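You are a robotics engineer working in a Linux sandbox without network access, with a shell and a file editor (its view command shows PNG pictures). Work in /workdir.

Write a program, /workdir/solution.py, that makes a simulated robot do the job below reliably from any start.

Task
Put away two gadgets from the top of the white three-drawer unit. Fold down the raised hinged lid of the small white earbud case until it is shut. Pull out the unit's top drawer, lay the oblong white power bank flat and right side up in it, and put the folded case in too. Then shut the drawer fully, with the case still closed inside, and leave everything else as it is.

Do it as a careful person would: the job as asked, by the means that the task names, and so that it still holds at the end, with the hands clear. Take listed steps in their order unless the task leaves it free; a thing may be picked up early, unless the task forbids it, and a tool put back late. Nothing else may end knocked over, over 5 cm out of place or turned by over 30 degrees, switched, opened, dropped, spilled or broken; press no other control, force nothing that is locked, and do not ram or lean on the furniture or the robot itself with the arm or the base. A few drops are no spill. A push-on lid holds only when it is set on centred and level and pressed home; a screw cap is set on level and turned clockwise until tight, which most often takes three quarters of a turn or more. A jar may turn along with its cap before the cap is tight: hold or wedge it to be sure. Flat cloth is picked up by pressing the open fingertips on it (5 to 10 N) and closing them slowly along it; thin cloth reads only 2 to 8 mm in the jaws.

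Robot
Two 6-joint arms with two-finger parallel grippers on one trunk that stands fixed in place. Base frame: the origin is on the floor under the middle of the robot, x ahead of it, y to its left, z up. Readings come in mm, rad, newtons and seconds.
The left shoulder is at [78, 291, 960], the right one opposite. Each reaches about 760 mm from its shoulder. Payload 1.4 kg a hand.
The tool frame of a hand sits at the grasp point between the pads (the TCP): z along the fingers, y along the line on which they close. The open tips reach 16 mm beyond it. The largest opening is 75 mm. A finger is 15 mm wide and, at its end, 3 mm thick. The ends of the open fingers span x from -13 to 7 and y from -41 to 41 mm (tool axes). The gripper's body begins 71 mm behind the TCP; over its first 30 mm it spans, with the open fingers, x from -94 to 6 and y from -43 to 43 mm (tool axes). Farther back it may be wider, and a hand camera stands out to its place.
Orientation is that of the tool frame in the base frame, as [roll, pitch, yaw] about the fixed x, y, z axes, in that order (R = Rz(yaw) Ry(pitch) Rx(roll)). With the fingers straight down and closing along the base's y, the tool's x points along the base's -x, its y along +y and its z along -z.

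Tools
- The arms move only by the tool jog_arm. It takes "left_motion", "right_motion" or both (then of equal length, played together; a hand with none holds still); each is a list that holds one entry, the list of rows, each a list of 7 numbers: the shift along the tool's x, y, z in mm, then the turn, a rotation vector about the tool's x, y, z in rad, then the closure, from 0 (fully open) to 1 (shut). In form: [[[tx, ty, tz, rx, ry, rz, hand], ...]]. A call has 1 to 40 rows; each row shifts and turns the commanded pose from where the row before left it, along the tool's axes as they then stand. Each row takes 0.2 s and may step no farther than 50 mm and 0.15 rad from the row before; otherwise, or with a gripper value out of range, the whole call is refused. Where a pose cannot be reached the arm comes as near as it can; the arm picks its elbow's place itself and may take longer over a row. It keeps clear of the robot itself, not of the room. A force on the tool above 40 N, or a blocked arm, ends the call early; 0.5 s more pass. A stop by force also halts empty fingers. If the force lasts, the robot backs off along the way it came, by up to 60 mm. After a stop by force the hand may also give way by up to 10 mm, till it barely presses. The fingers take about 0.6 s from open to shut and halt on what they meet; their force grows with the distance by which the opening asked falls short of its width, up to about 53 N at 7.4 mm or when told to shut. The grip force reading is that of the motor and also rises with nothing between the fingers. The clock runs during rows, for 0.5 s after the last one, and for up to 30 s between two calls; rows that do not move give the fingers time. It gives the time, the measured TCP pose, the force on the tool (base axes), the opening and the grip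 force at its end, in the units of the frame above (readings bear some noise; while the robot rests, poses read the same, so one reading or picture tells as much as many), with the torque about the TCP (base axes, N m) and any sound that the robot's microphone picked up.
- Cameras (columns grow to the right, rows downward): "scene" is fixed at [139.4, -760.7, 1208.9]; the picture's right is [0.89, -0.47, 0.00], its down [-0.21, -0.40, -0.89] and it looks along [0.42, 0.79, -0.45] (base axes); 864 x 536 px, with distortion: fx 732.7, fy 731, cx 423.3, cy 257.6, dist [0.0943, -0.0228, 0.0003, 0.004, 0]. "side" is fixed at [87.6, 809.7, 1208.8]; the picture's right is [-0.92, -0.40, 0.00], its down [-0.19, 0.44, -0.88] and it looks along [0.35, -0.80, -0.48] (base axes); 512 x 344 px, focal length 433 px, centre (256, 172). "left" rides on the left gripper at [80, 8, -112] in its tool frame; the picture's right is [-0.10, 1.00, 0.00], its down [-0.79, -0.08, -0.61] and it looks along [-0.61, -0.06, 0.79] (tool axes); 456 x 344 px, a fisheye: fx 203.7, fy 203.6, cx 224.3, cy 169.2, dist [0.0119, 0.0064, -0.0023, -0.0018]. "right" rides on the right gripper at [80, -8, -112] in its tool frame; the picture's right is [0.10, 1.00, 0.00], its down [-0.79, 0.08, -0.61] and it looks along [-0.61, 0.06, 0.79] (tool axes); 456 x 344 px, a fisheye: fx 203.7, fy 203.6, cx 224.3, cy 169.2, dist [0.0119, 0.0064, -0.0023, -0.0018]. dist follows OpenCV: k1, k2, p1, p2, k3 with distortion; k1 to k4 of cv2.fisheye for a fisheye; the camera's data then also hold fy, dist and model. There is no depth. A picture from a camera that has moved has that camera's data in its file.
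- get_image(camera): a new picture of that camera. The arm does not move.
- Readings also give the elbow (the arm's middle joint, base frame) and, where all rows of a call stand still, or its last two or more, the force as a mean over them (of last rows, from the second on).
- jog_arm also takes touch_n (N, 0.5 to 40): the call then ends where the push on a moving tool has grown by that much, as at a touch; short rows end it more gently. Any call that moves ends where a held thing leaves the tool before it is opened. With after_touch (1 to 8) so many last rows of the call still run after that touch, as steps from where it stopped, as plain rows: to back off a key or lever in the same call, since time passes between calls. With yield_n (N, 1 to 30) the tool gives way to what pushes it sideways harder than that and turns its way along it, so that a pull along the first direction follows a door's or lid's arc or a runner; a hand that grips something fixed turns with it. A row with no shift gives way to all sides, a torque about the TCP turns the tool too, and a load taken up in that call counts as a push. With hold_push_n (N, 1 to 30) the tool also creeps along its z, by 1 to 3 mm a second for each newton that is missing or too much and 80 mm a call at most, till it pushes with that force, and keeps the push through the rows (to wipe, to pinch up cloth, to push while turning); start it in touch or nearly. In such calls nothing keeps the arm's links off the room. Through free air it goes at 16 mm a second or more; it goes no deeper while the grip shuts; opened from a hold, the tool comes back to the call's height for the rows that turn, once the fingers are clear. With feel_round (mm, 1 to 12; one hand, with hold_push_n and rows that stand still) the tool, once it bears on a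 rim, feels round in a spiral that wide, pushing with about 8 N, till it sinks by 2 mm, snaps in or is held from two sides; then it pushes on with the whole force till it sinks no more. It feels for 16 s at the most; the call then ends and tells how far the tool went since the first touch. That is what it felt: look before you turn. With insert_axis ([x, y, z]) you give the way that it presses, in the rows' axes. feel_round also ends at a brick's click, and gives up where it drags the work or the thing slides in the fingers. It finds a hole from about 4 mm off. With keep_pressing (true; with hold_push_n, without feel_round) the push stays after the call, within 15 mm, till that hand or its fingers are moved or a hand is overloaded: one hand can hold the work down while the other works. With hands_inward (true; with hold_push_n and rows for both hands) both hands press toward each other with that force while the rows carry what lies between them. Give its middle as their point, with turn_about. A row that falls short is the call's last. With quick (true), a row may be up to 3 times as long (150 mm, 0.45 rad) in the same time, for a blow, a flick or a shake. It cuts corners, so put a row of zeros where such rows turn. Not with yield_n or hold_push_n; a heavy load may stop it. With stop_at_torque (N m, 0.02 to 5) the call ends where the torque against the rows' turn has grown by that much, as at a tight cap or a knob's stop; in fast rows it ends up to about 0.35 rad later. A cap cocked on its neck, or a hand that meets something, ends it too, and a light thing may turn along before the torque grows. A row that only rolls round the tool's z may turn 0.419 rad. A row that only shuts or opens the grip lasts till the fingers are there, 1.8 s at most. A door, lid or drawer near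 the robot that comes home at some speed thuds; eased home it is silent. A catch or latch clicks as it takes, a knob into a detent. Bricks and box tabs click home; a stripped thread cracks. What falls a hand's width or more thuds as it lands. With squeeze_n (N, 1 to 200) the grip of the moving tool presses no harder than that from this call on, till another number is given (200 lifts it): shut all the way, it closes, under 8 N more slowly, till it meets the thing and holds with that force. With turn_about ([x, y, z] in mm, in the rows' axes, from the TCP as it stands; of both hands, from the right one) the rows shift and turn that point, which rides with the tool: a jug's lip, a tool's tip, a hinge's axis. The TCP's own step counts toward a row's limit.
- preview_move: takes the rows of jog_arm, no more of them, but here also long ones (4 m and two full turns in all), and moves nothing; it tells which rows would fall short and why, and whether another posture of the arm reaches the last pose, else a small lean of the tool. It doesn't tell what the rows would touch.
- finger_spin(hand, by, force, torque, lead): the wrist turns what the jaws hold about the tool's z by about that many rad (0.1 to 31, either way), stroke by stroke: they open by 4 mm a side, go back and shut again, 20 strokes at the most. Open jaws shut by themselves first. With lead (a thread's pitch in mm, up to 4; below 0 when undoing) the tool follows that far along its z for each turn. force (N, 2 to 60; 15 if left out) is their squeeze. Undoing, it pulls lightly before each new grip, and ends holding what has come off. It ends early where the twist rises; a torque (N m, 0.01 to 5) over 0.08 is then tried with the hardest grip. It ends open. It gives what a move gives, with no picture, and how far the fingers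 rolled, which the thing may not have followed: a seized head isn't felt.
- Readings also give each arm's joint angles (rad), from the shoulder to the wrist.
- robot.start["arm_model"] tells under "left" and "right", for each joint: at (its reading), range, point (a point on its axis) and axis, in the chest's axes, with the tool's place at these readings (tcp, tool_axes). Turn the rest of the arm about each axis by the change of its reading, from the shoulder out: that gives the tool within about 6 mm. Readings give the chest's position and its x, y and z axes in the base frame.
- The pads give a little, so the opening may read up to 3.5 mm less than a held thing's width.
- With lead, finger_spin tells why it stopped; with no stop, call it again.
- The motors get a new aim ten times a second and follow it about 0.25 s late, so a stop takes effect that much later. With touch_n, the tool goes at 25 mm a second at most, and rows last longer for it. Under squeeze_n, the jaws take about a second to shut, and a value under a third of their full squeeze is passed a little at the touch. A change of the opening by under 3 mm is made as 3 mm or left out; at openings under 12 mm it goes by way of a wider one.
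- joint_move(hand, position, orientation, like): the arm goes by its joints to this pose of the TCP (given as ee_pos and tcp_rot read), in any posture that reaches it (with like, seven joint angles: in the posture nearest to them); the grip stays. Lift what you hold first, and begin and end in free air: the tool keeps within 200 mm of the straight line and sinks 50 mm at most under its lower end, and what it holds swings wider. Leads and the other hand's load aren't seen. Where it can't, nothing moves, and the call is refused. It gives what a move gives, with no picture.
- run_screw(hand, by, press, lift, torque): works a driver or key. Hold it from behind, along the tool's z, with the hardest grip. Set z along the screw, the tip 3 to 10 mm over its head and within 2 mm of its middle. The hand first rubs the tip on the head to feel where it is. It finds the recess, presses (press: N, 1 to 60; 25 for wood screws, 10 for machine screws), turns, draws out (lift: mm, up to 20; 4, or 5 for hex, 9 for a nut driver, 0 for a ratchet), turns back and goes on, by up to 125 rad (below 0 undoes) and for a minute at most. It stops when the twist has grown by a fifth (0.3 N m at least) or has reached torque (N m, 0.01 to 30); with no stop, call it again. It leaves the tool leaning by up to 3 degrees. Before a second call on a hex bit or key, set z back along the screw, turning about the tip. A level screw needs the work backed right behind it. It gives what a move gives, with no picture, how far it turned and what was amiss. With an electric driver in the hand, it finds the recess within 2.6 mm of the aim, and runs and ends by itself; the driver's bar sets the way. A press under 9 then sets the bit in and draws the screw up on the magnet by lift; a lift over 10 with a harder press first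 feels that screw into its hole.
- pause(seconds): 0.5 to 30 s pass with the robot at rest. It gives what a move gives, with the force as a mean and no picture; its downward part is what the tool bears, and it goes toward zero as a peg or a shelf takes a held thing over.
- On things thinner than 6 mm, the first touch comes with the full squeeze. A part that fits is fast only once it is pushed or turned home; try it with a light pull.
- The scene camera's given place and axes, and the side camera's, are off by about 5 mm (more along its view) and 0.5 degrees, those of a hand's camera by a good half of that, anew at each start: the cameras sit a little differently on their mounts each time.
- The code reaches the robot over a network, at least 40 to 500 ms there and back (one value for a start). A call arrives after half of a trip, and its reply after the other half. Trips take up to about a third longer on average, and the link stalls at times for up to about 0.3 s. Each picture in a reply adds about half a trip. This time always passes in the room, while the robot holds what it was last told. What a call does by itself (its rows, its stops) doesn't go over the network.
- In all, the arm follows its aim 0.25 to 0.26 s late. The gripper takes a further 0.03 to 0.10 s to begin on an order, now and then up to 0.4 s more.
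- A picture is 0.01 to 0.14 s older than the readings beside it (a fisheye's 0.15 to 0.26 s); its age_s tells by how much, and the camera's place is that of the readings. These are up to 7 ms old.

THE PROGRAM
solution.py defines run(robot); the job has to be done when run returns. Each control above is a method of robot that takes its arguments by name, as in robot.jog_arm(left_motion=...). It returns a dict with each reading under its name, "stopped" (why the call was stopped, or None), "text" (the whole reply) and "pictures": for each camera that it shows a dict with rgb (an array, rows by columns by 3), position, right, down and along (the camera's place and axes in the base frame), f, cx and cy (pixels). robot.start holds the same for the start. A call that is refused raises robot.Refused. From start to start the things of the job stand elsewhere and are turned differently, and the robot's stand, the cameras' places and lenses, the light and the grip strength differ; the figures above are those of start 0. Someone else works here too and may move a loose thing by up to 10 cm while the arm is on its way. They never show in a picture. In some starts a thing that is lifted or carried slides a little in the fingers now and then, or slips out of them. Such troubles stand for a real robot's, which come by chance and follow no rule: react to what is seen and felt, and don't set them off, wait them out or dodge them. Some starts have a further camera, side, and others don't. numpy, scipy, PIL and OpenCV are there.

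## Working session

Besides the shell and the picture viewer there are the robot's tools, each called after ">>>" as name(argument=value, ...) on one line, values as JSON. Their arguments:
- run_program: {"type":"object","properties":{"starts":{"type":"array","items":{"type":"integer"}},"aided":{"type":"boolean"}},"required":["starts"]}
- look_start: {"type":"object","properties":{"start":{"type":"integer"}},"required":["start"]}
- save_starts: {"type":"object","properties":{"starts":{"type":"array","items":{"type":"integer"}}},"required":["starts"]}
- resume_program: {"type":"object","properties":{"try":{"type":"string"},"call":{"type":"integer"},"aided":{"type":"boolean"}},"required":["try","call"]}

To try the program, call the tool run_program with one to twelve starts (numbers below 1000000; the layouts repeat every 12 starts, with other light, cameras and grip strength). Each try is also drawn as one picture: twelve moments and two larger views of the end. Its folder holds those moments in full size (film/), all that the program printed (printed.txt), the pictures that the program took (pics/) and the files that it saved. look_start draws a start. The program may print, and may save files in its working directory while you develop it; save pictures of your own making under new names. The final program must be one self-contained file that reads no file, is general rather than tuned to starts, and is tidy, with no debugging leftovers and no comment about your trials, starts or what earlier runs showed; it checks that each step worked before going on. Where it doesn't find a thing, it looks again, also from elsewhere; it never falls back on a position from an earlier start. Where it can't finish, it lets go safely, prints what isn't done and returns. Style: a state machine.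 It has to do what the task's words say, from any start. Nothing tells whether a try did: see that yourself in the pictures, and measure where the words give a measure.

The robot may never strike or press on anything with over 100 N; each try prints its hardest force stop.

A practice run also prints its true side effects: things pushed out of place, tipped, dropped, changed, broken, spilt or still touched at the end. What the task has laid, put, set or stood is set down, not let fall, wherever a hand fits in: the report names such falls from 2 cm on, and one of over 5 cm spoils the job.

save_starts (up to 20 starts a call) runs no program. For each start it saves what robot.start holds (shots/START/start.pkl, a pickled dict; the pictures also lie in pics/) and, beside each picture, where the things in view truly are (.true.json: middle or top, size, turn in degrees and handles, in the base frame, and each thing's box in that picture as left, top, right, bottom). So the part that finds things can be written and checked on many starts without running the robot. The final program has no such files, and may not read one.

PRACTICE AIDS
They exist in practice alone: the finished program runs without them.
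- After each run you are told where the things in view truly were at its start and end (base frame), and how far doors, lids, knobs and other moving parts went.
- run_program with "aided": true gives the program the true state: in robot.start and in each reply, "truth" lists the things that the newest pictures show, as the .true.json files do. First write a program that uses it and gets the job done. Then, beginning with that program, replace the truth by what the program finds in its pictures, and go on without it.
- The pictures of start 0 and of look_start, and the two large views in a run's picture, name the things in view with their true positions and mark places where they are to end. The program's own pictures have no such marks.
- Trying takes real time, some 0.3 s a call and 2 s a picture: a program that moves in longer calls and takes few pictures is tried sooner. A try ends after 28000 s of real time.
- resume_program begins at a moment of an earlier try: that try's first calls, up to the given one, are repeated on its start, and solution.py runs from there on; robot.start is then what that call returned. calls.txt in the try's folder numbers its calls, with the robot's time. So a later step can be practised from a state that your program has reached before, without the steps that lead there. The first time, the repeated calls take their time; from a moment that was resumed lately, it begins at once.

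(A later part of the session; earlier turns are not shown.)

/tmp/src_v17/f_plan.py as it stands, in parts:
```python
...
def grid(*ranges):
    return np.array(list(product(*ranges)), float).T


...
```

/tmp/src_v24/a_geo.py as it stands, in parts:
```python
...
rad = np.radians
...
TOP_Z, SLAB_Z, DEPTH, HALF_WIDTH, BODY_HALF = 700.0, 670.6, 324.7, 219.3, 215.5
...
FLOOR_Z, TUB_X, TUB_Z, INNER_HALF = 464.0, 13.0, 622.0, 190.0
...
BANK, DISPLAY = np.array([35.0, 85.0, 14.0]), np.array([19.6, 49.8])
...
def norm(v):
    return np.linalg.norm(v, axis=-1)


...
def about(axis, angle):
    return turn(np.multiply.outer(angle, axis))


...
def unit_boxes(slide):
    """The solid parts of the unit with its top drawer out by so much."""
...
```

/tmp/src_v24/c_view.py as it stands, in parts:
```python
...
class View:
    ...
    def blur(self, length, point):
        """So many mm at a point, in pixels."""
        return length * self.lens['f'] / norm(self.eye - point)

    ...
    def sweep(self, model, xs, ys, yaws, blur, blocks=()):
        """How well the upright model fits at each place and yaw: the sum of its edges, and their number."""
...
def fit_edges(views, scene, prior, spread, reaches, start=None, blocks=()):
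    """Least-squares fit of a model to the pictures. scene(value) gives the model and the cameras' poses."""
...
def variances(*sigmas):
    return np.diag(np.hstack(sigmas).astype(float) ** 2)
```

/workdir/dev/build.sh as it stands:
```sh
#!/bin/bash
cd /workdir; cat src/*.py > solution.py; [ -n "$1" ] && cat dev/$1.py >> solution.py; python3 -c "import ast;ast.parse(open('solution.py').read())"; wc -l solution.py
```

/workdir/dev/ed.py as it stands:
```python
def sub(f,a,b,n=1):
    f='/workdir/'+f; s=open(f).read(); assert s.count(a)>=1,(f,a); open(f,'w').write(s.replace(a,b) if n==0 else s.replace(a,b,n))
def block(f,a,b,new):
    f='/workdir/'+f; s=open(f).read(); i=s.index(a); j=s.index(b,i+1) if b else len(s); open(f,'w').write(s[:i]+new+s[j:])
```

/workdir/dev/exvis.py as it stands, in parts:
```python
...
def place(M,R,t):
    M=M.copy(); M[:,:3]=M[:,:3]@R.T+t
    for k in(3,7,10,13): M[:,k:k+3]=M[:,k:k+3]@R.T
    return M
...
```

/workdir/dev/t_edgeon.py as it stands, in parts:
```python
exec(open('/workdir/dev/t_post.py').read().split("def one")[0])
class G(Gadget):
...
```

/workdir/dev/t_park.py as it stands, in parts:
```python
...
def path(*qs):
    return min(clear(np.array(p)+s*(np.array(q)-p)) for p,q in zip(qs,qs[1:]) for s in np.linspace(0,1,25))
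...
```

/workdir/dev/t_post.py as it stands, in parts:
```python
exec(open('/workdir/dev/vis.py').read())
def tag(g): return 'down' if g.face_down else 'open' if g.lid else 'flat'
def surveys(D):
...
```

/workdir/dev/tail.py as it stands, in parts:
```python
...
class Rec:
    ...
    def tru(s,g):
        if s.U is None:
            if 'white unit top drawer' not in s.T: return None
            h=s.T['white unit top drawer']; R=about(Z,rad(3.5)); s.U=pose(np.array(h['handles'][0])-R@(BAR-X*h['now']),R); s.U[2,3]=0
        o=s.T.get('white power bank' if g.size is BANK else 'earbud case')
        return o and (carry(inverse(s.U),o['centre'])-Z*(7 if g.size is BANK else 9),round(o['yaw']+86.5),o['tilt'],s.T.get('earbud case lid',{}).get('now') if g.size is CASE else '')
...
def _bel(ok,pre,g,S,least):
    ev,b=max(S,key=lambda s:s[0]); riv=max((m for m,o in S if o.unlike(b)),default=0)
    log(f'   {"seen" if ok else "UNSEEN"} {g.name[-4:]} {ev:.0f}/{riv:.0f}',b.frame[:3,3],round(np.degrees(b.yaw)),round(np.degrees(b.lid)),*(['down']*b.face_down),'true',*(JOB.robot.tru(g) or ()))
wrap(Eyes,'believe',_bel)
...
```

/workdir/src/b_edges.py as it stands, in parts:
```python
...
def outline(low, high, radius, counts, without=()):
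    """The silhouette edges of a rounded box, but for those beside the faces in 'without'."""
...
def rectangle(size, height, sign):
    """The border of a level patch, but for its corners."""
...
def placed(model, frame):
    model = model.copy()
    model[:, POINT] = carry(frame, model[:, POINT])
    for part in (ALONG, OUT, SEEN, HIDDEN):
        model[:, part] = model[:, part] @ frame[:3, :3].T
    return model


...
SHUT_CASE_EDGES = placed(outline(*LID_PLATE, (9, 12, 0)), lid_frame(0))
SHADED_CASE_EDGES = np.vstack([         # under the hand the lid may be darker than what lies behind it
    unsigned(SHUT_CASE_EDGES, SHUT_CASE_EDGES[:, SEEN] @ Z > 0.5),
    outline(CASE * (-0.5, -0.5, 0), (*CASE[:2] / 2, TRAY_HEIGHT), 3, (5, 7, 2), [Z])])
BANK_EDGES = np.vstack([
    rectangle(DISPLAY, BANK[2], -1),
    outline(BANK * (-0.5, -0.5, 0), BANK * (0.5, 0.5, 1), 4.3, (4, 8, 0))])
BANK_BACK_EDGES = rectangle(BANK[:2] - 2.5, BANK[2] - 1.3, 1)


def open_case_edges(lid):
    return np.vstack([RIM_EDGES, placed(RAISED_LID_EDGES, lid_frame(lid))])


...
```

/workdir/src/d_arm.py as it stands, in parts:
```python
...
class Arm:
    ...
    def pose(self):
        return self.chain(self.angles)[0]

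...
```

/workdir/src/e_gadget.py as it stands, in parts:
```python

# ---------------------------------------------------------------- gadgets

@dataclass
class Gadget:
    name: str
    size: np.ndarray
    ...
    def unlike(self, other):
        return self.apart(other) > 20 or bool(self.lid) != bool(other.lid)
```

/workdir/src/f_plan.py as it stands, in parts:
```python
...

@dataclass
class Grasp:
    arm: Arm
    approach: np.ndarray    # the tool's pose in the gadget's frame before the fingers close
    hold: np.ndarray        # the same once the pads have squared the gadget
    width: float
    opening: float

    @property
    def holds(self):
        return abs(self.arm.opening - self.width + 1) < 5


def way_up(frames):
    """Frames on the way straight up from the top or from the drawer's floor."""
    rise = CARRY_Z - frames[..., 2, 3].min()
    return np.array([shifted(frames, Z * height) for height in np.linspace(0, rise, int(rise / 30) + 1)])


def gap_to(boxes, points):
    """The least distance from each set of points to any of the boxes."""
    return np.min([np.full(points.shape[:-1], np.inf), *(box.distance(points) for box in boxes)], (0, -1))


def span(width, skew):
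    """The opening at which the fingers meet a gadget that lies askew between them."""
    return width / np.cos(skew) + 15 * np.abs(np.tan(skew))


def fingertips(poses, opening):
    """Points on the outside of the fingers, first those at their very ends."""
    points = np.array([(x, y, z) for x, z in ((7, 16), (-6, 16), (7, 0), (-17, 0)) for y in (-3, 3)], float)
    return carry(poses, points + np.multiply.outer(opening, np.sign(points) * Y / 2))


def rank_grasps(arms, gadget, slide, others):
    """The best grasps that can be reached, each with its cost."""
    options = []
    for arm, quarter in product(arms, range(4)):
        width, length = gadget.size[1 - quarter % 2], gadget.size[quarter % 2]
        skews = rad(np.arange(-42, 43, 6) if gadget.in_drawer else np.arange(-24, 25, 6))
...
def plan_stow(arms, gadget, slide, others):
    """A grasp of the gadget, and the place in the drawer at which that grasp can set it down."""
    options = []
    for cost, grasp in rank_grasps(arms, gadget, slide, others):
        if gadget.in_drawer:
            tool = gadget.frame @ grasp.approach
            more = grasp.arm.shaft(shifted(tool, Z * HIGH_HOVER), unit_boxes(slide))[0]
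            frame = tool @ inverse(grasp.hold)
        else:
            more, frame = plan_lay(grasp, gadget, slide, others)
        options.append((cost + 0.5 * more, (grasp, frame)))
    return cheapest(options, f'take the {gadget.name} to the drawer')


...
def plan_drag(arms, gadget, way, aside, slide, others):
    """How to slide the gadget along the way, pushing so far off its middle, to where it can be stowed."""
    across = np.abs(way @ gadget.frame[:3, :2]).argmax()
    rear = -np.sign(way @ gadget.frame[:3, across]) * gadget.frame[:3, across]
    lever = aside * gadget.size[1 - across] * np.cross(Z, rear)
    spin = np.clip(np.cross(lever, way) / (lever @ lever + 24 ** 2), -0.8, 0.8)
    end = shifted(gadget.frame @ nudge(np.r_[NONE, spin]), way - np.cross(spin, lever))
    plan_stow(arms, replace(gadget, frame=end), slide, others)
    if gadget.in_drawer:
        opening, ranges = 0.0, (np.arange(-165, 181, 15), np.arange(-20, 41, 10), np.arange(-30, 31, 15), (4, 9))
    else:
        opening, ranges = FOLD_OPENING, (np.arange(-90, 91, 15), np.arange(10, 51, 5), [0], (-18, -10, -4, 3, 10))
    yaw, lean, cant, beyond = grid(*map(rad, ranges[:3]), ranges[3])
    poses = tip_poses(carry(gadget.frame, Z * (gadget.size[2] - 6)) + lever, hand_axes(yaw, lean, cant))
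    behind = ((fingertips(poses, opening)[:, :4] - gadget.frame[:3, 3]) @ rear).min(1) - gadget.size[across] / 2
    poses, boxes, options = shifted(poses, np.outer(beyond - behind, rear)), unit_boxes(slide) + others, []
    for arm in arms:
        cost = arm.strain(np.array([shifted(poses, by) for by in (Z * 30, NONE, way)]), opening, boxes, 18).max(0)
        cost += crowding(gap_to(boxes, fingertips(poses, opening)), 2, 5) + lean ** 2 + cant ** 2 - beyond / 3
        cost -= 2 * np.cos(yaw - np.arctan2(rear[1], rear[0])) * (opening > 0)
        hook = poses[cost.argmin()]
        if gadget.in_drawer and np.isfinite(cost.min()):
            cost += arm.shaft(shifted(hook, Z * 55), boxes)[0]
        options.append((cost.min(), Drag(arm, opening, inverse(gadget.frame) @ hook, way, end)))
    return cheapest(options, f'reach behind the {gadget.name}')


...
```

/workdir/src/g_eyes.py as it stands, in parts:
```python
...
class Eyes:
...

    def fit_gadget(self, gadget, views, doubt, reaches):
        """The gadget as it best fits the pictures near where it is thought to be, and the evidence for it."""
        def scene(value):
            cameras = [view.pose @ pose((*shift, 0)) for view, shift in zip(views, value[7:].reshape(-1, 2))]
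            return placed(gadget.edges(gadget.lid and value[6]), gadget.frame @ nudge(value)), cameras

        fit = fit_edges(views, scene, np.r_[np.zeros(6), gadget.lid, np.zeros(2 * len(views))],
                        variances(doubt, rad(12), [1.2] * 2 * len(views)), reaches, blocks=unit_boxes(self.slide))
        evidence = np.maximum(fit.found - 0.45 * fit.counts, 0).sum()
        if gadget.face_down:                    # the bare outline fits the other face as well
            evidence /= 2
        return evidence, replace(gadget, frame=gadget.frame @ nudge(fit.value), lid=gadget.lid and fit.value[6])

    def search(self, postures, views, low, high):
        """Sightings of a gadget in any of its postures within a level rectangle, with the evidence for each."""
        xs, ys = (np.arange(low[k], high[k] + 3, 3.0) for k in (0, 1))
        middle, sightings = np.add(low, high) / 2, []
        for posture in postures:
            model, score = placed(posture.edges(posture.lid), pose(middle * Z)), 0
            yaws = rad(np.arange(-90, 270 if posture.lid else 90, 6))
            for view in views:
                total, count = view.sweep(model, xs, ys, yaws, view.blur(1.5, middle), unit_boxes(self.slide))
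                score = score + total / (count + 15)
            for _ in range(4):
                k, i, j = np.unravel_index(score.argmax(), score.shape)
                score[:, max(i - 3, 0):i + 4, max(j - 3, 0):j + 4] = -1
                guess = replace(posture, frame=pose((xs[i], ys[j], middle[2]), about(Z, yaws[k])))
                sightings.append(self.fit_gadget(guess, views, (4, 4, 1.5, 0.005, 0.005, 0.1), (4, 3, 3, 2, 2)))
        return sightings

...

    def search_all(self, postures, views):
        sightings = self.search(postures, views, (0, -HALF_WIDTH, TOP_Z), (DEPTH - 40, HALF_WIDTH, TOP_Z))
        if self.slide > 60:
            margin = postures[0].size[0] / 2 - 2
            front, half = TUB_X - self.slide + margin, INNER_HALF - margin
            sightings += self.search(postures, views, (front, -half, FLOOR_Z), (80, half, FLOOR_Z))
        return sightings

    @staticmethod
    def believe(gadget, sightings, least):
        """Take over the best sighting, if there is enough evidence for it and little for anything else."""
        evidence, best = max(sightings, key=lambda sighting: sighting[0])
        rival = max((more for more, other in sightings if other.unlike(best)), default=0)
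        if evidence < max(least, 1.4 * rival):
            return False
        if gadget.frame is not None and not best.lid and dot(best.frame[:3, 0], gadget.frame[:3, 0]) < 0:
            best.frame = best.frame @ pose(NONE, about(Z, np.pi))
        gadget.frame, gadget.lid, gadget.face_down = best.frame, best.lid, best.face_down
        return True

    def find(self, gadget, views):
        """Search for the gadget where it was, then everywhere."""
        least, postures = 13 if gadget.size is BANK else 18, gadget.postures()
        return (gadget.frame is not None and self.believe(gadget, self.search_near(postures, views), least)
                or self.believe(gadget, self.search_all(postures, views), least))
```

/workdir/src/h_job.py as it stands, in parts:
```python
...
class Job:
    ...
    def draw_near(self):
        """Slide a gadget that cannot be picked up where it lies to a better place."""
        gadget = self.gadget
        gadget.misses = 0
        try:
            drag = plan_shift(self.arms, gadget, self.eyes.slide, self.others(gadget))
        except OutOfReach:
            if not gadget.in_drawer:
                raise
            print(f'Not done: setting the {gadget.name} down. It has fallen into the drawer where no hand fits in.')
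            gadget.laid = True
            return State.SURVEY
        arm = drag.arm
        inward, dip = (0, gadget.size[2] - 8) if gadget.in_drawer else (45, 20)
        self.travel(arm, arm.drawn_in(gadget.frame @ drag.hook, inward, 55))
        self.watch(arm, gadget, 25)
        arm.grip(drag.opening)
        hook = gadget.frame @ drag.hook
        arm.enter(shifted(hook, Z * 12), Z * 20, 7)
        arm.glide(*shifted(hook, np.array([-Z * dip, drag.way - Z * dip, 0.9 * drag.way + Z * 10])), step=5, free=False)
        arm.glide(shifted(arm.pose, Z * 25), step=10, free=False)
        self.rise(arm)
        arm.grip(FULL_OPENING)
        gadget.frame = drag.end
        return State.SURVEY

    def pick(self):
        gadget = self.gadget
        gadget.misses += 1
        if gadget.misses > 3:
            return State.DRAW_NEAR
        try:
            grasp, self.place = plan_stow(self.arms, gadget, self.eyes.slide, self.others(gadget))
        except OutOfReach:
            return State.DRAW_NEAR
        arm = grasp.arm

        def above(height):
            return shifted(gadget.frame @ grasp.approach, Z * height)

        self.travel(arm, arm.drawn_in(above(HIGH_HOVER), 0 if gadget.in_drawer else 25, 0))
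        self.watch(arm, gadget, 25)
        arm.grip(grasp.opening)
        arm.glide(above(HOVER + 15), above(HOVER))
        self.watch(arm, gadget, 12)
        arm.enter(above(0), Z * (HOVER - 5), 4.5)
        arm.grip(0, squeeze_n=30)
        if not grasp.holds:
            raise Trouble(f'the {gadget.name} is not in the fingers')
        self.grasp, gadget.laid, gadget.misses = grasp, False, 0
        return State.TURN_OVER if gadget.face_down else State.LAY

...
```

View /workdir/view/a.png

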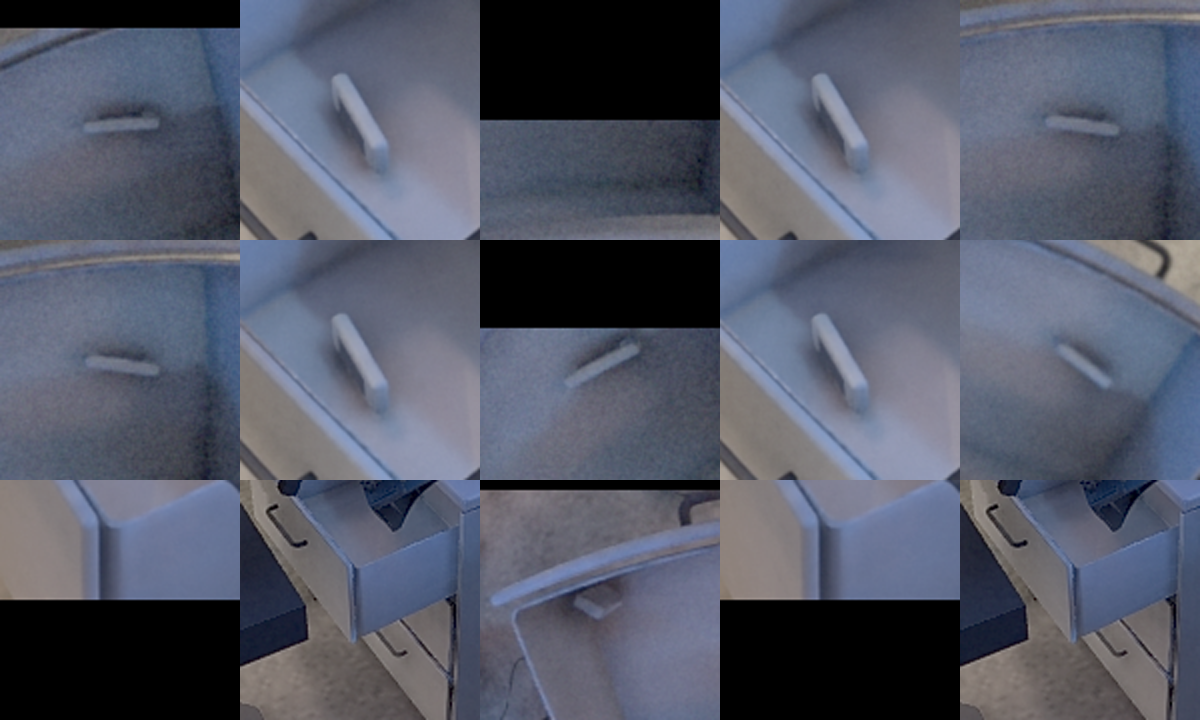

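```bash
cd /workdir; cat > /tmp/e6.py <<'E'
import sys; sys.path.insert(0,'/workdir/dev')
from ed import *
sub('src/b_edges.py','''BANK_BACK_EDGES = rectangle(BANK[:2] - 2.5, BANK[2] - 1.3, 1)
''','')
block('src/e_gadget.py','@dataclass','    @property\n    def yaw','''@dataclass
class Gadget:
    name: str
    shape: np.ndarray           # its size when it lies flat
    frame: np.ndarray = None    # at the middle of the underside, where it was last seen
    lid: float = 0.0
    face_down: bool = False
    axes: tuple = FLAT          # which of its own axes lie along those of the frame
    fallen: bool = False        # it has slipped out of the fingers since it was last set down
    laid: bool = False          # it has been set down in the drawer
    misses: int = 0             # tries to pick it up since it was last held or drawn near
    shaded: bool = False
    overlooked: 'Gadget' = None     # as it was thought to lie when a close look last failed to show it

    def postures(self):
        """The gadget in each of the ways that it may lie."""
        if self.shape is BANK:
            usual, tumbled = [{}], [dict(face_down=True), dict(axes=ON_SIDE)]
        else:
            usual, tumbled = [dict(lid=lid) for lid in rad((0, 60, 100))], [dict(axes=ON_SIDE), dict(axes=ON_END)]
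        plain = replace(self, lid=0.0, face_down=False, axes=FLAT)
        return [replace(plain, **way) for way in (usual + tumbled if self.fallen else usual)]

    def edges(self, lid):
        size = self.size
        if self.shape is BANK:
            return rectangle(size[:2] - 2.5, size[2] - 1.3, 1) if self.face_down or self.standing else BANK_EDGES
        if self.standing:
            return outline(size * (-0.5, -0.5, 0), size * (0.5, 0.5, 1), 4, (size / 5).astype(int))
        return open_case_edges(lid) if lid else SHADED_CASE_EDGES if self.shaded else SHUT_CASE_EDGES

    @property
    def size(self):
        return self.shape[list(self.axes)]

    @property
    def standing(self):
        return self.axes != FLAT

''')
sub('src/e_gadget.py','''# ---------------------------------------------------------------- gadgets
''','''# ---------------------------------------------------------------- gadgets

FLAT, ON_SIDE, ON_END = (0, 1, 2), (2, 1, 0), (2, 0, 1)

''')
sub('src/e_gadget.py',"bool(self.lid) != bool(other.lid)","bool(self.lid) != bool(other.lid) or self.standing != other.standing")
sub('src/g_eyes.py',"gadget.frame, gadget.lid, gadget.face_down = best.frame, best.lid, best.face_down","gadget.frame, gadget.lid, gadget.face_down, gadget.axes = best.frame, best.lid, best.face_down, best.axes")
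sub('src/g_eyes.py',"13 if gadget.size is BANK","13 if gadget.shape is BANK")
sub('src/g_eyes.py',"""        sightings = self.search(postures, views, (0, -HALF_WIDTH, TOP_Z), (DEPTH - 40, HALF_WIDTH, TOP_Z))
        if self.slide > 60:
            margin = postures[0].size[0] / 2 - 2
            front, half = TUB_X - self.slide + margin, INNER_HALF - margin
            sightings += self.search(postures, views, (front, -half, FLOOR_Z), (80, half, FLOOR_Z))
        return sightings
""","""        sightings = []
        for posture in postures:
            if not posture.standing:
                sightings += self.search(posture, views, (0, -HALF_WIDTH, TOP_Z), (DEPTH - 40, HALF_WIDTH, TOP_Z))
            if self.slide > 60:
                margin = posture.size[0] / 2 - 2
                front, half = TUB_X - self.slide + margin, INNER_HALF - margin
                sightings += self.search(posture, views, (front, -half, FLOOR_Z), (80, half, FLOOR_Z))
        return sightings
""")
block('src/g_eyes.py','    def search(self','    def search_all','''    def search(self, gadget, views, low, high):
        """Sightings of the gadget in its posture within a level rectangle, with the evidence for each."""
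        xs, ys = (np.arange(low[k], high[k] + 3, 3.0) for k in (0, 1))
        middle, yaws = np.add(low, high) / 2, rad(np.arange(-90, 270 if gadget.lid else 90, 6))
        model, score, sightings = placed(gadget.edges(gadget.lid), pose(middle * Z)), 0, []
        for view in views:
            total, count = view.sweep(model, xs, ys, yaws, view.blur(1.5, middle), unit_boxes(self.slide))
            score = score + total / (count + 15)
        for _ in range(4):
            k, i, j = np.unravel_index(score.argmax(), score.shape)
            score[:, max(i - 3, 0):i + 4, max(j - 3, 0):j + 4] = -1
            guess = replace(gadget, frame=pose((xs[i], ys[j], middle[2]), about(Z, yaws[k])))
            sightings.append(self.fit_gadget(guess, views))
        return sightings

    def search_near(self, postures, views):
        middle = np.r_[postures[0].frame[:2, 3], FLOOR_Z if postures[0].in_drawer else TOP_Z]
        low, high = middle - 30 * (X + Y), middle + 30 * (X + Y)
        return [sighting for posture in postures for sighting in self.search(posture, views, low, high)]

''')
sub('src/g_eyes.py',"def fit_gadget(self, gadget, views, doubt, reaches):","def fit_gadget(self, gadget, views):")
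sub('src/g_eyes.py',"""        fit = fit_edges(views, scene, np.r_[np.zeros(6), gadget.lid, np.zeros(2 * len(views))],
                        variances(doubt, rad(12), [1.2] * 2 * len(views)), reaches, blocks=unit_boxes(self.slide))
""","""        prior = np.r_[np.zeros(6), gadget.lid, np.zeros(2 * len(views))]
        spread = variances((4, 4, 1.5), (0.005, 0.005, 0.1), rad(12), [1.2] * 2 * len(views))
        fit = fit_edges(views, scene, prior, spread, (4, 3, 3, 2, 2), blocks=unit_boxes(self.slide))
""")
sub('src/f_plan.py','''    if gadget.in_drawer:
        places = grid(-slide''','''    if gadget.standing:         # a push against either broad face lays it flat
        ways = np.outer((-30, 30), gadget.frame[:3, 0])
        return list(zip(norm(gadget.frame[:2, 3] + ways[:, :2] + (slide / 2, 0)) / 20, ways))
    if gadget.in_drawer:
        places = grid(-slide''')
sub('src/f_plan.py','''    plan_stow(arms, replace(gadget, frame=end), slide, others)
''','''    if not gadget.standing:
        plan_stow(arms, replace(gadget, frame=end), slide, others)
''')
sub('src/h_job.py','''        if gadget.misses > 3:''','''        if gadget.standing or gadget.misses > 3:''')
sub('src/h_job.py','''(0, gadget.size[2] - 8) if gadget.in_drawer''','''(0, gadget.shape[2] - 8) if gadget.in_drawer''')
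sub('src/h_job.py','''"""Slide a gadget that cannot be picked up where it lies to a better place."""''','''"""Slide a gadget that cannot be picked up where it lies to a better place, or tip a standing one flat."""''')
sub('src/h_job.py','''f'Not done: setting the {gadget.name} down. It has''','''f'Not done: laying the {gadget.name} down. It has''')
sub('dev/tail.py',"g.size is","g.shape is",0)
sub('dev/tail.py',"*(['down']*b.face_down)","*(['down']*b.face_down+[b.size]*b.standing)")
sub('dev/t_post.py',"'down' if g.face_down else ","'down' if g.face_down else f'st{g.size[2]:.0f}' if g.standing else ")
E
python3 /tmp/e6.py; P=2 OMP_NUM_THREADS=1 python3 dev/t_post.py 029_start11:58:3:b 024_start16:78:2:b 024_start14:146:4:c 024_start14:146:1:b 024_start9:80:2:b 025_start61:105:1:c | cut -c1-170
```

```text
029_start11 #60 n2 bank true [-93.5  79.6 481. ] tilt 90 => st35 25/4 [-95.5  78.6 464.3] | st35:25 flat:4* down:3* 2s
029_start11 #64 n2 bank true [-93.5  79.6 481. ] tilt 90 => st35 9/3 [-97.1  79.4 464.1] | st35:9 down:3* flat:0* 2s
029_start11 #68 n2 bank true [-93.5  79.6 481. ] tilt 90 => st35 26/2 [-95.2  78.5 464.1] | st35:26 down:2* flat:0* 2s
024_start16 #85 n3 bank true [-92.3 -32.4 471. ] tilt 180 => down 34/9 [-93.1 -32.2 463.1] | down:34 st35:9* flat:1* 3s
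024_start16 #90 n3 bank true [-92.3 -32.4 471. ] tilt 180 => down 22/9 [-93.4 -32.6 463.1] | down:22 st35:9* flat:5* 3s
024_start14 #152 n3 case true [-44.3 -66.3 494. ] tilt 90 => st60 16/11 [-41.7 -68.  464.7] | st60:16 st46:11* open:10* flat:8* 21s
024_start14 #157 n3 case true [-44.3 -66.3 494. ] tilt 90 => open 15/12 [  0.2 -28.2 464.2] | open:15 st46:11* st60:7* flat:7* 21s
024_start14 #162 n3 case true [-44.3 -66.3 494. ] tilt 90 => st60 20/12 [-41.8 -68.  465.1] | st60:20 st46:12* open:10* flat:1 22s
024_start14 #167 n3 case true [-44.3 -66.3 494. ] tilt 90 => open 12/11 [  2.9 -28.1 463.9] | open:12 st46:11* st60:10* flat:10* 23s
024_start14 #152 n3 bank true [-87.8 -74.7 471. ] tilt 0 => flat 54/10 [-88.8 -73.3 464.3] | flat:54 down:30 st35:10 4s
024_start9 #86 n3 bank true [-73.3 -33.5 471. ] tilt 0 => flat 43/9 [-74.2 -33.6 463.7] | flat:43 down:25 st35:9* 4s
024_start9 #112 n3 bank true [-65.4 -35.  471. ] tilt 0 => flat 41/9 [-65.9 -35.1 463.7] | flat:41 down:25 st35:9* 4s
025_start61 #109 n3 case true None tilt None => flat 42/13 [-44.6 -35.3 463.7] | flat:42 st60:13* st46:10* open:6* 22s
```

```bash
cd /workdir; cat > dev/inj_fallen.py <<'E'

def inject(job):
    job.case.lid=0; job.robot.get_image(camera='scene'); T=job.robot.T
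    if T['earbud case']['centre'][2]<600: job.case.fallen=True; job.bank.laid=True
    else: job.bank.fallen=True
E
cat dev/tail.py dev/inj_fallen.py > dev/tmp_tail.py; dev/build.sh tmp_tail; grep -c . runs/029_start11/calls.txt; head -2 runs/029_start11/calls.txt; sed -n '136,141p' runs/029_start11/calls.txt
```

```text
1628 solution.py
211
1 4.3 s jog_arm
2 7.7 s jog_arm
136 285.0 s jog_arm
137 289.1 s jog_arm
138 290.2 s pause
139 290.3 s get_image
140 290.7 s get_image
141 294.6 s jog_arm
```

>>> resume_program(try="024_start14", call=154, aided=true)

```text
start 14: the program ran to its end; ended at 927 s after 197 calls; force stops 0; side effects: power bank was dropped, not set down; white power bank was let fall 26 cm into its place; picture: runs/031_start14/film.png
truly, at the start (base frame, mm): earbud case lid middle [619.0, -40.0, 741.0], turned to 100.0 degrees (shut 0.0, open 100.0); white unit top drawer middle [625.0, 31.0, 531.0], slid to 12.0 (shut 0.0, open 240.0); white power bank middle [600.0, 80.0, 707.0], turned -90.0 degrees; white unit top drawer top [688.0, 35.0, 464.0], turned -87.0 degrees; earbud case middle [590.0, -40.0, 709.0], turned -90.0 degrees; microphone arm lower link middle [671.0, -211.0, 990.0], turned to -0.0 degrees (shut -10.0, open 25.0); microphone arm swivel middle [665.0, -209.0, 788.0], turned to 0.0 degrees (shut -50.0, open 35.0); microphone cable middle [362.0, -268.0, 1264.0]; white gaming headset middle [735.0, -99.0, 783.0], turned -90.0 degrees; microphone cable to the interface middle [772.0, -243.0, 758.0]
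truly, at the end (base frame, mm): earbud case lid middle [428.0, 7.0, 494.0], turned to -0.0 degrees (shut 0.0, open 100.0); white unit top drawer middle [426.0, 19.0, 531.0], slid to 212.3 (shut 0.0, open 240.0); white power bank middle [441.0, -62.0, 471.0], turned -49.0 degrees; white unit top drawer top [488.0, 23.0, 464.0], turned -87.0 degrees; earbud case middle [416.0, 6.0, 494.0], turned 4.0 degrees; microphone cable middle [362.0, -268.0, 1264.0]; microphone arm swivel middle [665.0, -209.0, 788.0], turned to 0.0 degrees (shut -50.0, open 35.0); microphone arm lower link middle [671.0, -211.0, 990.0], turned to -0.0 degrees (shut -10.0, open 25.0); headphone plug middle [734.0, -426.0, 765.0], turned -88.0 degrees
truly, parts that move: earbud case lid turns from 0 (shut) to 100 (open) degrees: 100 at the start, -0 to 100 on the way, -0 at the end; white unit top drawer slides from 0 (shut) to 240 (open) mm: 12 at the start, 12 to 212.8 on the way, 212.3 at the end; microphone arm lower link turns from -10 (shut) to 25 (open) degrees: -0 at the start, -0 to -0 on the way, -0 at the end; microphone arm swivel turns from -50 (shut) to 35 (open) degrees: 0 at the start, 0 to 0 on the way, 0 at the end; audio interface monitor knob turns from 0 (shut) to 270 (open) degrees: 180 at the start, 180 to 180 on the way, 180 at the end; audio interface gain knob turns from 0 (shut) to 270 (open) degrees: 0 at the start, 0 to 0 on the way, 0 at the end; white unit middle drawer slides from 0 (shut) to 240 (open) mm: 0 at the start, 0 to 0 on the way, 0 at the end; white unit bottom drawer slides from 0 (shut) to 240 (open) mm: 0 at the start, 0 to 0 on the way, 0 at the end
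DRAW_NEAR: the earbud case is not where it was
DRAW_NEAR: the earbud case is not where it was
Not done: laying the earbud case in the drawer, shutting the drawer fully.
```

>>> resume_program(try="024_start16", call=87, aided=true)

```text
start 16: the program ran to its end; ended at 478 s after 154 calls; force stops 0; side effects: none; picture: runs/032_start16/film.png
truly, at the start (base frame, mm): earbud case lid middle [619.0, -40.0, 741.0], turned to 100.0 degrees (shut 0.0, open 100.0); white unit top drawer middle [625.0, 31.0, 531.0], slid to 12.0 (shut 0.0, open 240.0); white power bank middle [600.0, 80.0, 707.0], turned -90.0 degrees; white unit top drawer top [688.0, 35.0, 464.0], turned -87.0 degrees; earbud case middle [590.0, -40.0, 709.0], turned -90.0 degrees; microphone arm lower link middle [671.0, -211.0, 990.0], turned to -0.0 degrees (shut -10.0, open 25.0); microphone arm swivel middle [665.0, -209.0, 788.0], turned to 0.0 degrees (shut -50.0, open 35.0); microphone cable middle [362.0, -268.0, 1264.0]; white gaming headset middle [735.0, -99.0, 783.0], turned -90.0 degrees; microphone cable to the interface middle [772.0, -243.0, 758.0]
truly, at the end (base frame, mm): earbud case lid middle [661.0, 46.0, 485.0], turned to -0.0 degrees (shut 0.0, open 100.0); white unit top drawer middle [637.0, 32.0, 531.0], slid to -0.0 (shut 0.0, open 240.0); white power bank middle [655.0, -63.0, 471.0], turned 108.0 degrees; white unit top drawer top [700.0, 36.0, 464.0], turned -87.0 degrees; earbud case middle [661.0, 46.0, 473.0], turned -11.0 degrees; microphone cable middle [362.0, -268.0, 1264.0]; microphone arm lower link middle [671.0, -211.0, 990.0], turned to -0.0 degrees (shut -10.0, open 25.0); microphone arm swivel middle [665.0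, -209.0, 788.0], turned to 0.0 degrees (shut -50.0, open 35.0); headphone plug middle [734.0, -426.0, 765.0], turned -88.0 degrees
truly, parts that move: earbud case lid turns from 0 (shut) to 100 (open) degrees: 100 at the start, -0 to 100 on the way, -0 at the end; white unit top drawer slides from 0 (shut) to 240 (open) mm: 12 at the start, -0 to 212.5 on the way, -0 at the end; microphone arm lower link turns from -10 (shut) to 25 (open) degrees: -0 at the start, -0 to -0 on the way, -0 at the end; microphone arm swivel turns from -50 (shut) to 35 (open) degrees: 0 at the start, 0 to 0 on the way, 0 at the end; white unit middle drawer slides from 0 (shut) to 240 (open) mm: 0 at the start, 0 to 0 on the way, 0 at the end; white unit bottom drawer slides from 0 (shut) to 240 (open) mm: 0 at the start, 0 to 0 on the way, 0 at the end; audio interface monitor knob turns from 0 (shut) to 270 (open) degrees: 180 at the start, 180 to 180 on the way, 180 at the end; audio interface gain knob turns from 0 (shut) to 270 (open) degrees: 0 at the start, 0 to 0 on the way, 0 at the end
```

```bash
cd /workdir; for s in 9 10 12 14 18 25 29; do echo "== $s"; awk '/INJECT/{p=1} p' runs/024_start$s/log.txt | grep "INJECT\|held\|Not done\|DRAW_NEAR #" | cut -c1-110 | head -8; done; grep -v "UNSEEN case 0/0\|^ look\|seen bank" runs/031_start14/log.txt | cut -c1-175 | head -40
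```

```text
== 9
INJECT drop power bank 0.66 [-56.7 -49.2 732. ]
   held [-79.3 -35.9 484.7] 25 op 34.2 true [-75.2 -32.4 480. ] 24 3 
   held [ 43.3 -72.6 734.6] -5 op 59.6 true [ 39.5 -72.5 732. ] -4 1 0.0
INJECT drop earbud case 0.36 [-14.9 -20.9 732. ]
DRAW_NEAR #145 t=304.0
>>> Not done: setting the earbud case down. It has fallen into the drawer where no hand fits in.
== 10
INJECT drop power bank 0.31 [  9.    4.1 727.3]
   held [ 11.8   8.6 735.5] 5 op 34.6 true [ 11.8  14.4 735. ] 6 1 
   held [-107.7  -95.9  735.7] 15 op 34.6 true [-106.8  -89.6  737. ] 16 1 
   held [-110.5  -95.7  486.5] 15 op 34.6 true [-109.7  -87.4  490. ] 16 1 
   held [ 44.2 -73.5 733.7] -4 op 59.6 true [ 41.6 -71.6 730. ] -4 1 0.0
INJECT drop earbud case 0.75 [-64.2  -7.3 733.4]
   held [-67.8  -5.6 485.5] 57 op 60.4 true [-68.  -11.8 484. ] 60 1 -0.0
== 12
INJECT drop power bank 0.74 [-56.  -43.1 733.7]
   held [-74.  -20.5 484.4] 31 op 34.6 true [-75.8  -9.3 482. ] 30 1 
   held [ 41.4 -69.5 734.3] -4 op 59.5 true [ 39.6 -70.5 732. ] -4 1 -0.0
INJECT drop earbud case 0.22 [  6.3 -34.8 729.3]
DRAW_NEAR #144 t=306.4
   held [-141.8   67.1  483.7] 11 op 46.0 true [-133.1   70.3  479. ] 8 1 0.0
== 14
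INJECT drop power bank 0.92 [-95.5 -82.  736.2]
   held [-99.  -86.8 487.3] 19 op 34.7 true [-95.1 -78.3 486. ] 18 0 
   held [ 36.6 -68.  730.6] -4 op 59.5 true [ 36.8 -68.3 728. ] -4 2 0.0
INJECT drop earbud case 0.39 [-18.9 -28.7 726.3]
>>> Not done: folding the lid shut, laying the earbud case in the drawer, shutting the drawer fully.
== 18
INJECT drop power bank 0.71 [-51.3 -53.7 731.8]
   held [-55.8 -41.4 482.5] 26 op 34.7 true [-54.3 -33.7 480. ] 28 1 
   held [ 37.4 -72.4 734. ] -4 op 59.6 true [ 39.5 -73.5 733. ] -4 2 -0.0
INJECT drop earbud case 0.89 [-79.1  42.6 737.3]
   held [-89.1  54.5 483.2] 64 op 59.6 true [-85.8  41.4 482. ] 66 1 0.0
== 25
INJECT drop power bank 0.23 [ 21.9  11.5 737.1]
   held [ 18.8  16.1 738.4] 8 op 34.6 true [ 19.2  20.9 738. ] 8 1 
   held [-109.5  -94.4  736.7] 15 op 34.6 true [-108.8  -89.5  737. ] 14 2 
   held [-109.2  -97.2  483.5] 15 op 34.6 true [-107.9  -91.5  484. ] 14 1 
   held [ 42.3 -69.  737.8] -4 op 59.6 true [ 40.8 -67.5 737. ] -4 1 0.0
INJECT drop earbud case 0.84 [-83.1  -8.8 740.8]
DRAW_NEAR #146 t=268.8
   held [-100.4  -13.1  484.4] -84 op 60.0 true [-95.5  -3.1 482. ] -86 1 -0.0
== 29
INJECT drop power bank 0.58 [-42.9 -35.1 735.9]
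DRAW_NEAR #110 t=224.2
   held [-92.  -14.3 483.2] 13 op 34.8 true [-89.6  -5.5 483. ] 12 1 
   held [ 50.  -64.2 737.5] -3 op 59.7 true [ 47.1 -63.9 737. ] -4 1 -0.0
INJECT drop earbud case 0.52 [-33.7 -92.3 736.8]
DRAW_NEAR #186 t=395.4
   held [-167.4  -59.7  488.9] -121 op 59.7 true [-164.9  -57.   490. ] 240 180 0.0
anchored [0. 0. 0. 0. 0. 0.]
anchored [ 0.  0.  0.  0.  0. -0.]
FIND_UNIT #6 t=321.6
SURVEY #6 t=321.6
   seen case 20/14 [-42.2 -68.4 464.2] -42 0 [22. 46. 60.] true [-44.2 -66.6 485. ] 42 90 -0.0
PICK #10 t=324.9
DRAW_NEAR #10 t=324.9
  drag right [-29.5 -83.4 531.3] yaw 105 lean -10 cant -30 way [-22.3  20.    0. ] end [-64.6 -48.4] -42
   seen case 8/3 [-41.8 -68.8 463.2] -45 0 [22. 46. 60.] true [-44.2 -66.6 485. ] 42 90 -0.0
  gripped #17 t=354.7 [-46.9 -86.  572.4] F [-1.1, -1.8, 2.3] op 0.0 q3 1.42
  entered #18 t=357.9 miss [ 0.4 -1.1  0.8] F [-5.6, -5.6, 8.6] op 0.0 q3 1.08
SURVEY #22 t=369.0
   seen case 18/4 [-52.7 -51.1 463.7] -42 0 [22. 46. 60.] true [-54.1 -48.9 485. ] 44 90 -0.0
PICK #26 t=375.2
DRAW_NEAR #26 t=375.2
  drag right [-39.4 -66.3 531.6] yaw 90 lean 0 cant -30 way [-22.3  20.1   0. ] end [-75. -31.] -42
>>> DRAW_NEAR: the earbud case is not where it was
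RECOVER #32 t=391.1
SURVEY #36 t=398.4
   seen case 19/0 [-52.8 -51.1 463.9] -43 0 [22. 46. 60.] true [-54.1 -48.9 485. ] 44 90 -0.0
PICK #40 t=404.2
DRAW_NEAR #40 t=404.2
  drag right [-39.9 -66.8 531.7] yaw 90 lean 0 cant -30 way [-21.8  20.6   0. ] end [-74.7 -30.5] -43
  gripped #47 t=424.7 [-47.4 -67.2 575.4] F [-2.2, -1.8, 2.5] op 0.0 q3 1.36
  entered #48 t=427.6 miss [-0.1 -0.   1.7] F [-3.9, -3.6, 3.8] op 0.0 q3 1.12
SURVEY #52 t=438.7
   UNSEEN case 14/8 [-66.6 -41.5 464.1] -34 0 [22. 46. 60.] true [-68.6 -40.  485. ] 52 90 -0.0
   UNSEEN case 14/12 [-67.2 -41.  463.6] -34 0 [22. 46. 60.] true [-68.6 -40.  485. ] 52 90 -0.0
   seen case 18/4 [-66.8 -41.5 464. ] -35 0 [22. 46. 60.] true [-68.6 -40.  485. ] 52 90 -0.0
PICK #60 t=465.6
DRAW_NEAR #60 t=465.6
  drag right [-48.9 -54.7 532.5] yaw 120 lean -10 cant -15 way [-24.7  17.1   0. ] end [-91.5 -24.4] -35
   UNSEEN case 4/3 [-67.1 -41.2 464.5] -38 0 [22. 46. 60.] true [-68.6 -40.  485. ] 52 90 -0.0
  gripped #67 t=489.4 [-49.5 -55.2 574.7] F [-2.1, -2.6, 2.2] op 0.0 q3 1.17
  entered #68 t=492.2 miss [0.  2.9 0.2] F [-2.5, -4.4, 4.1] op 0.0 q3 0.94
SURVEY #72 t=503.3
   UNSEEN case 18/7 [-79.5 -33.7 464.2] -38 0 [22. 46. 60.] true [-81.2 -32.3 485. ] 52 90 -0.0
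   UNSEEN case 18/10 [-79.6 -33.8 464.2] -38 0 [22. 46. 60.] true [-81.2 -32.3 485. ] 52 90 -0.0
   seen case 19/7 [-79.4 -33.7 464.2] -37 0 [22. 46. 60.] true [-81.2 -32.3 485. ] 52 90 -0.0
PICK #80 t=529.1
```

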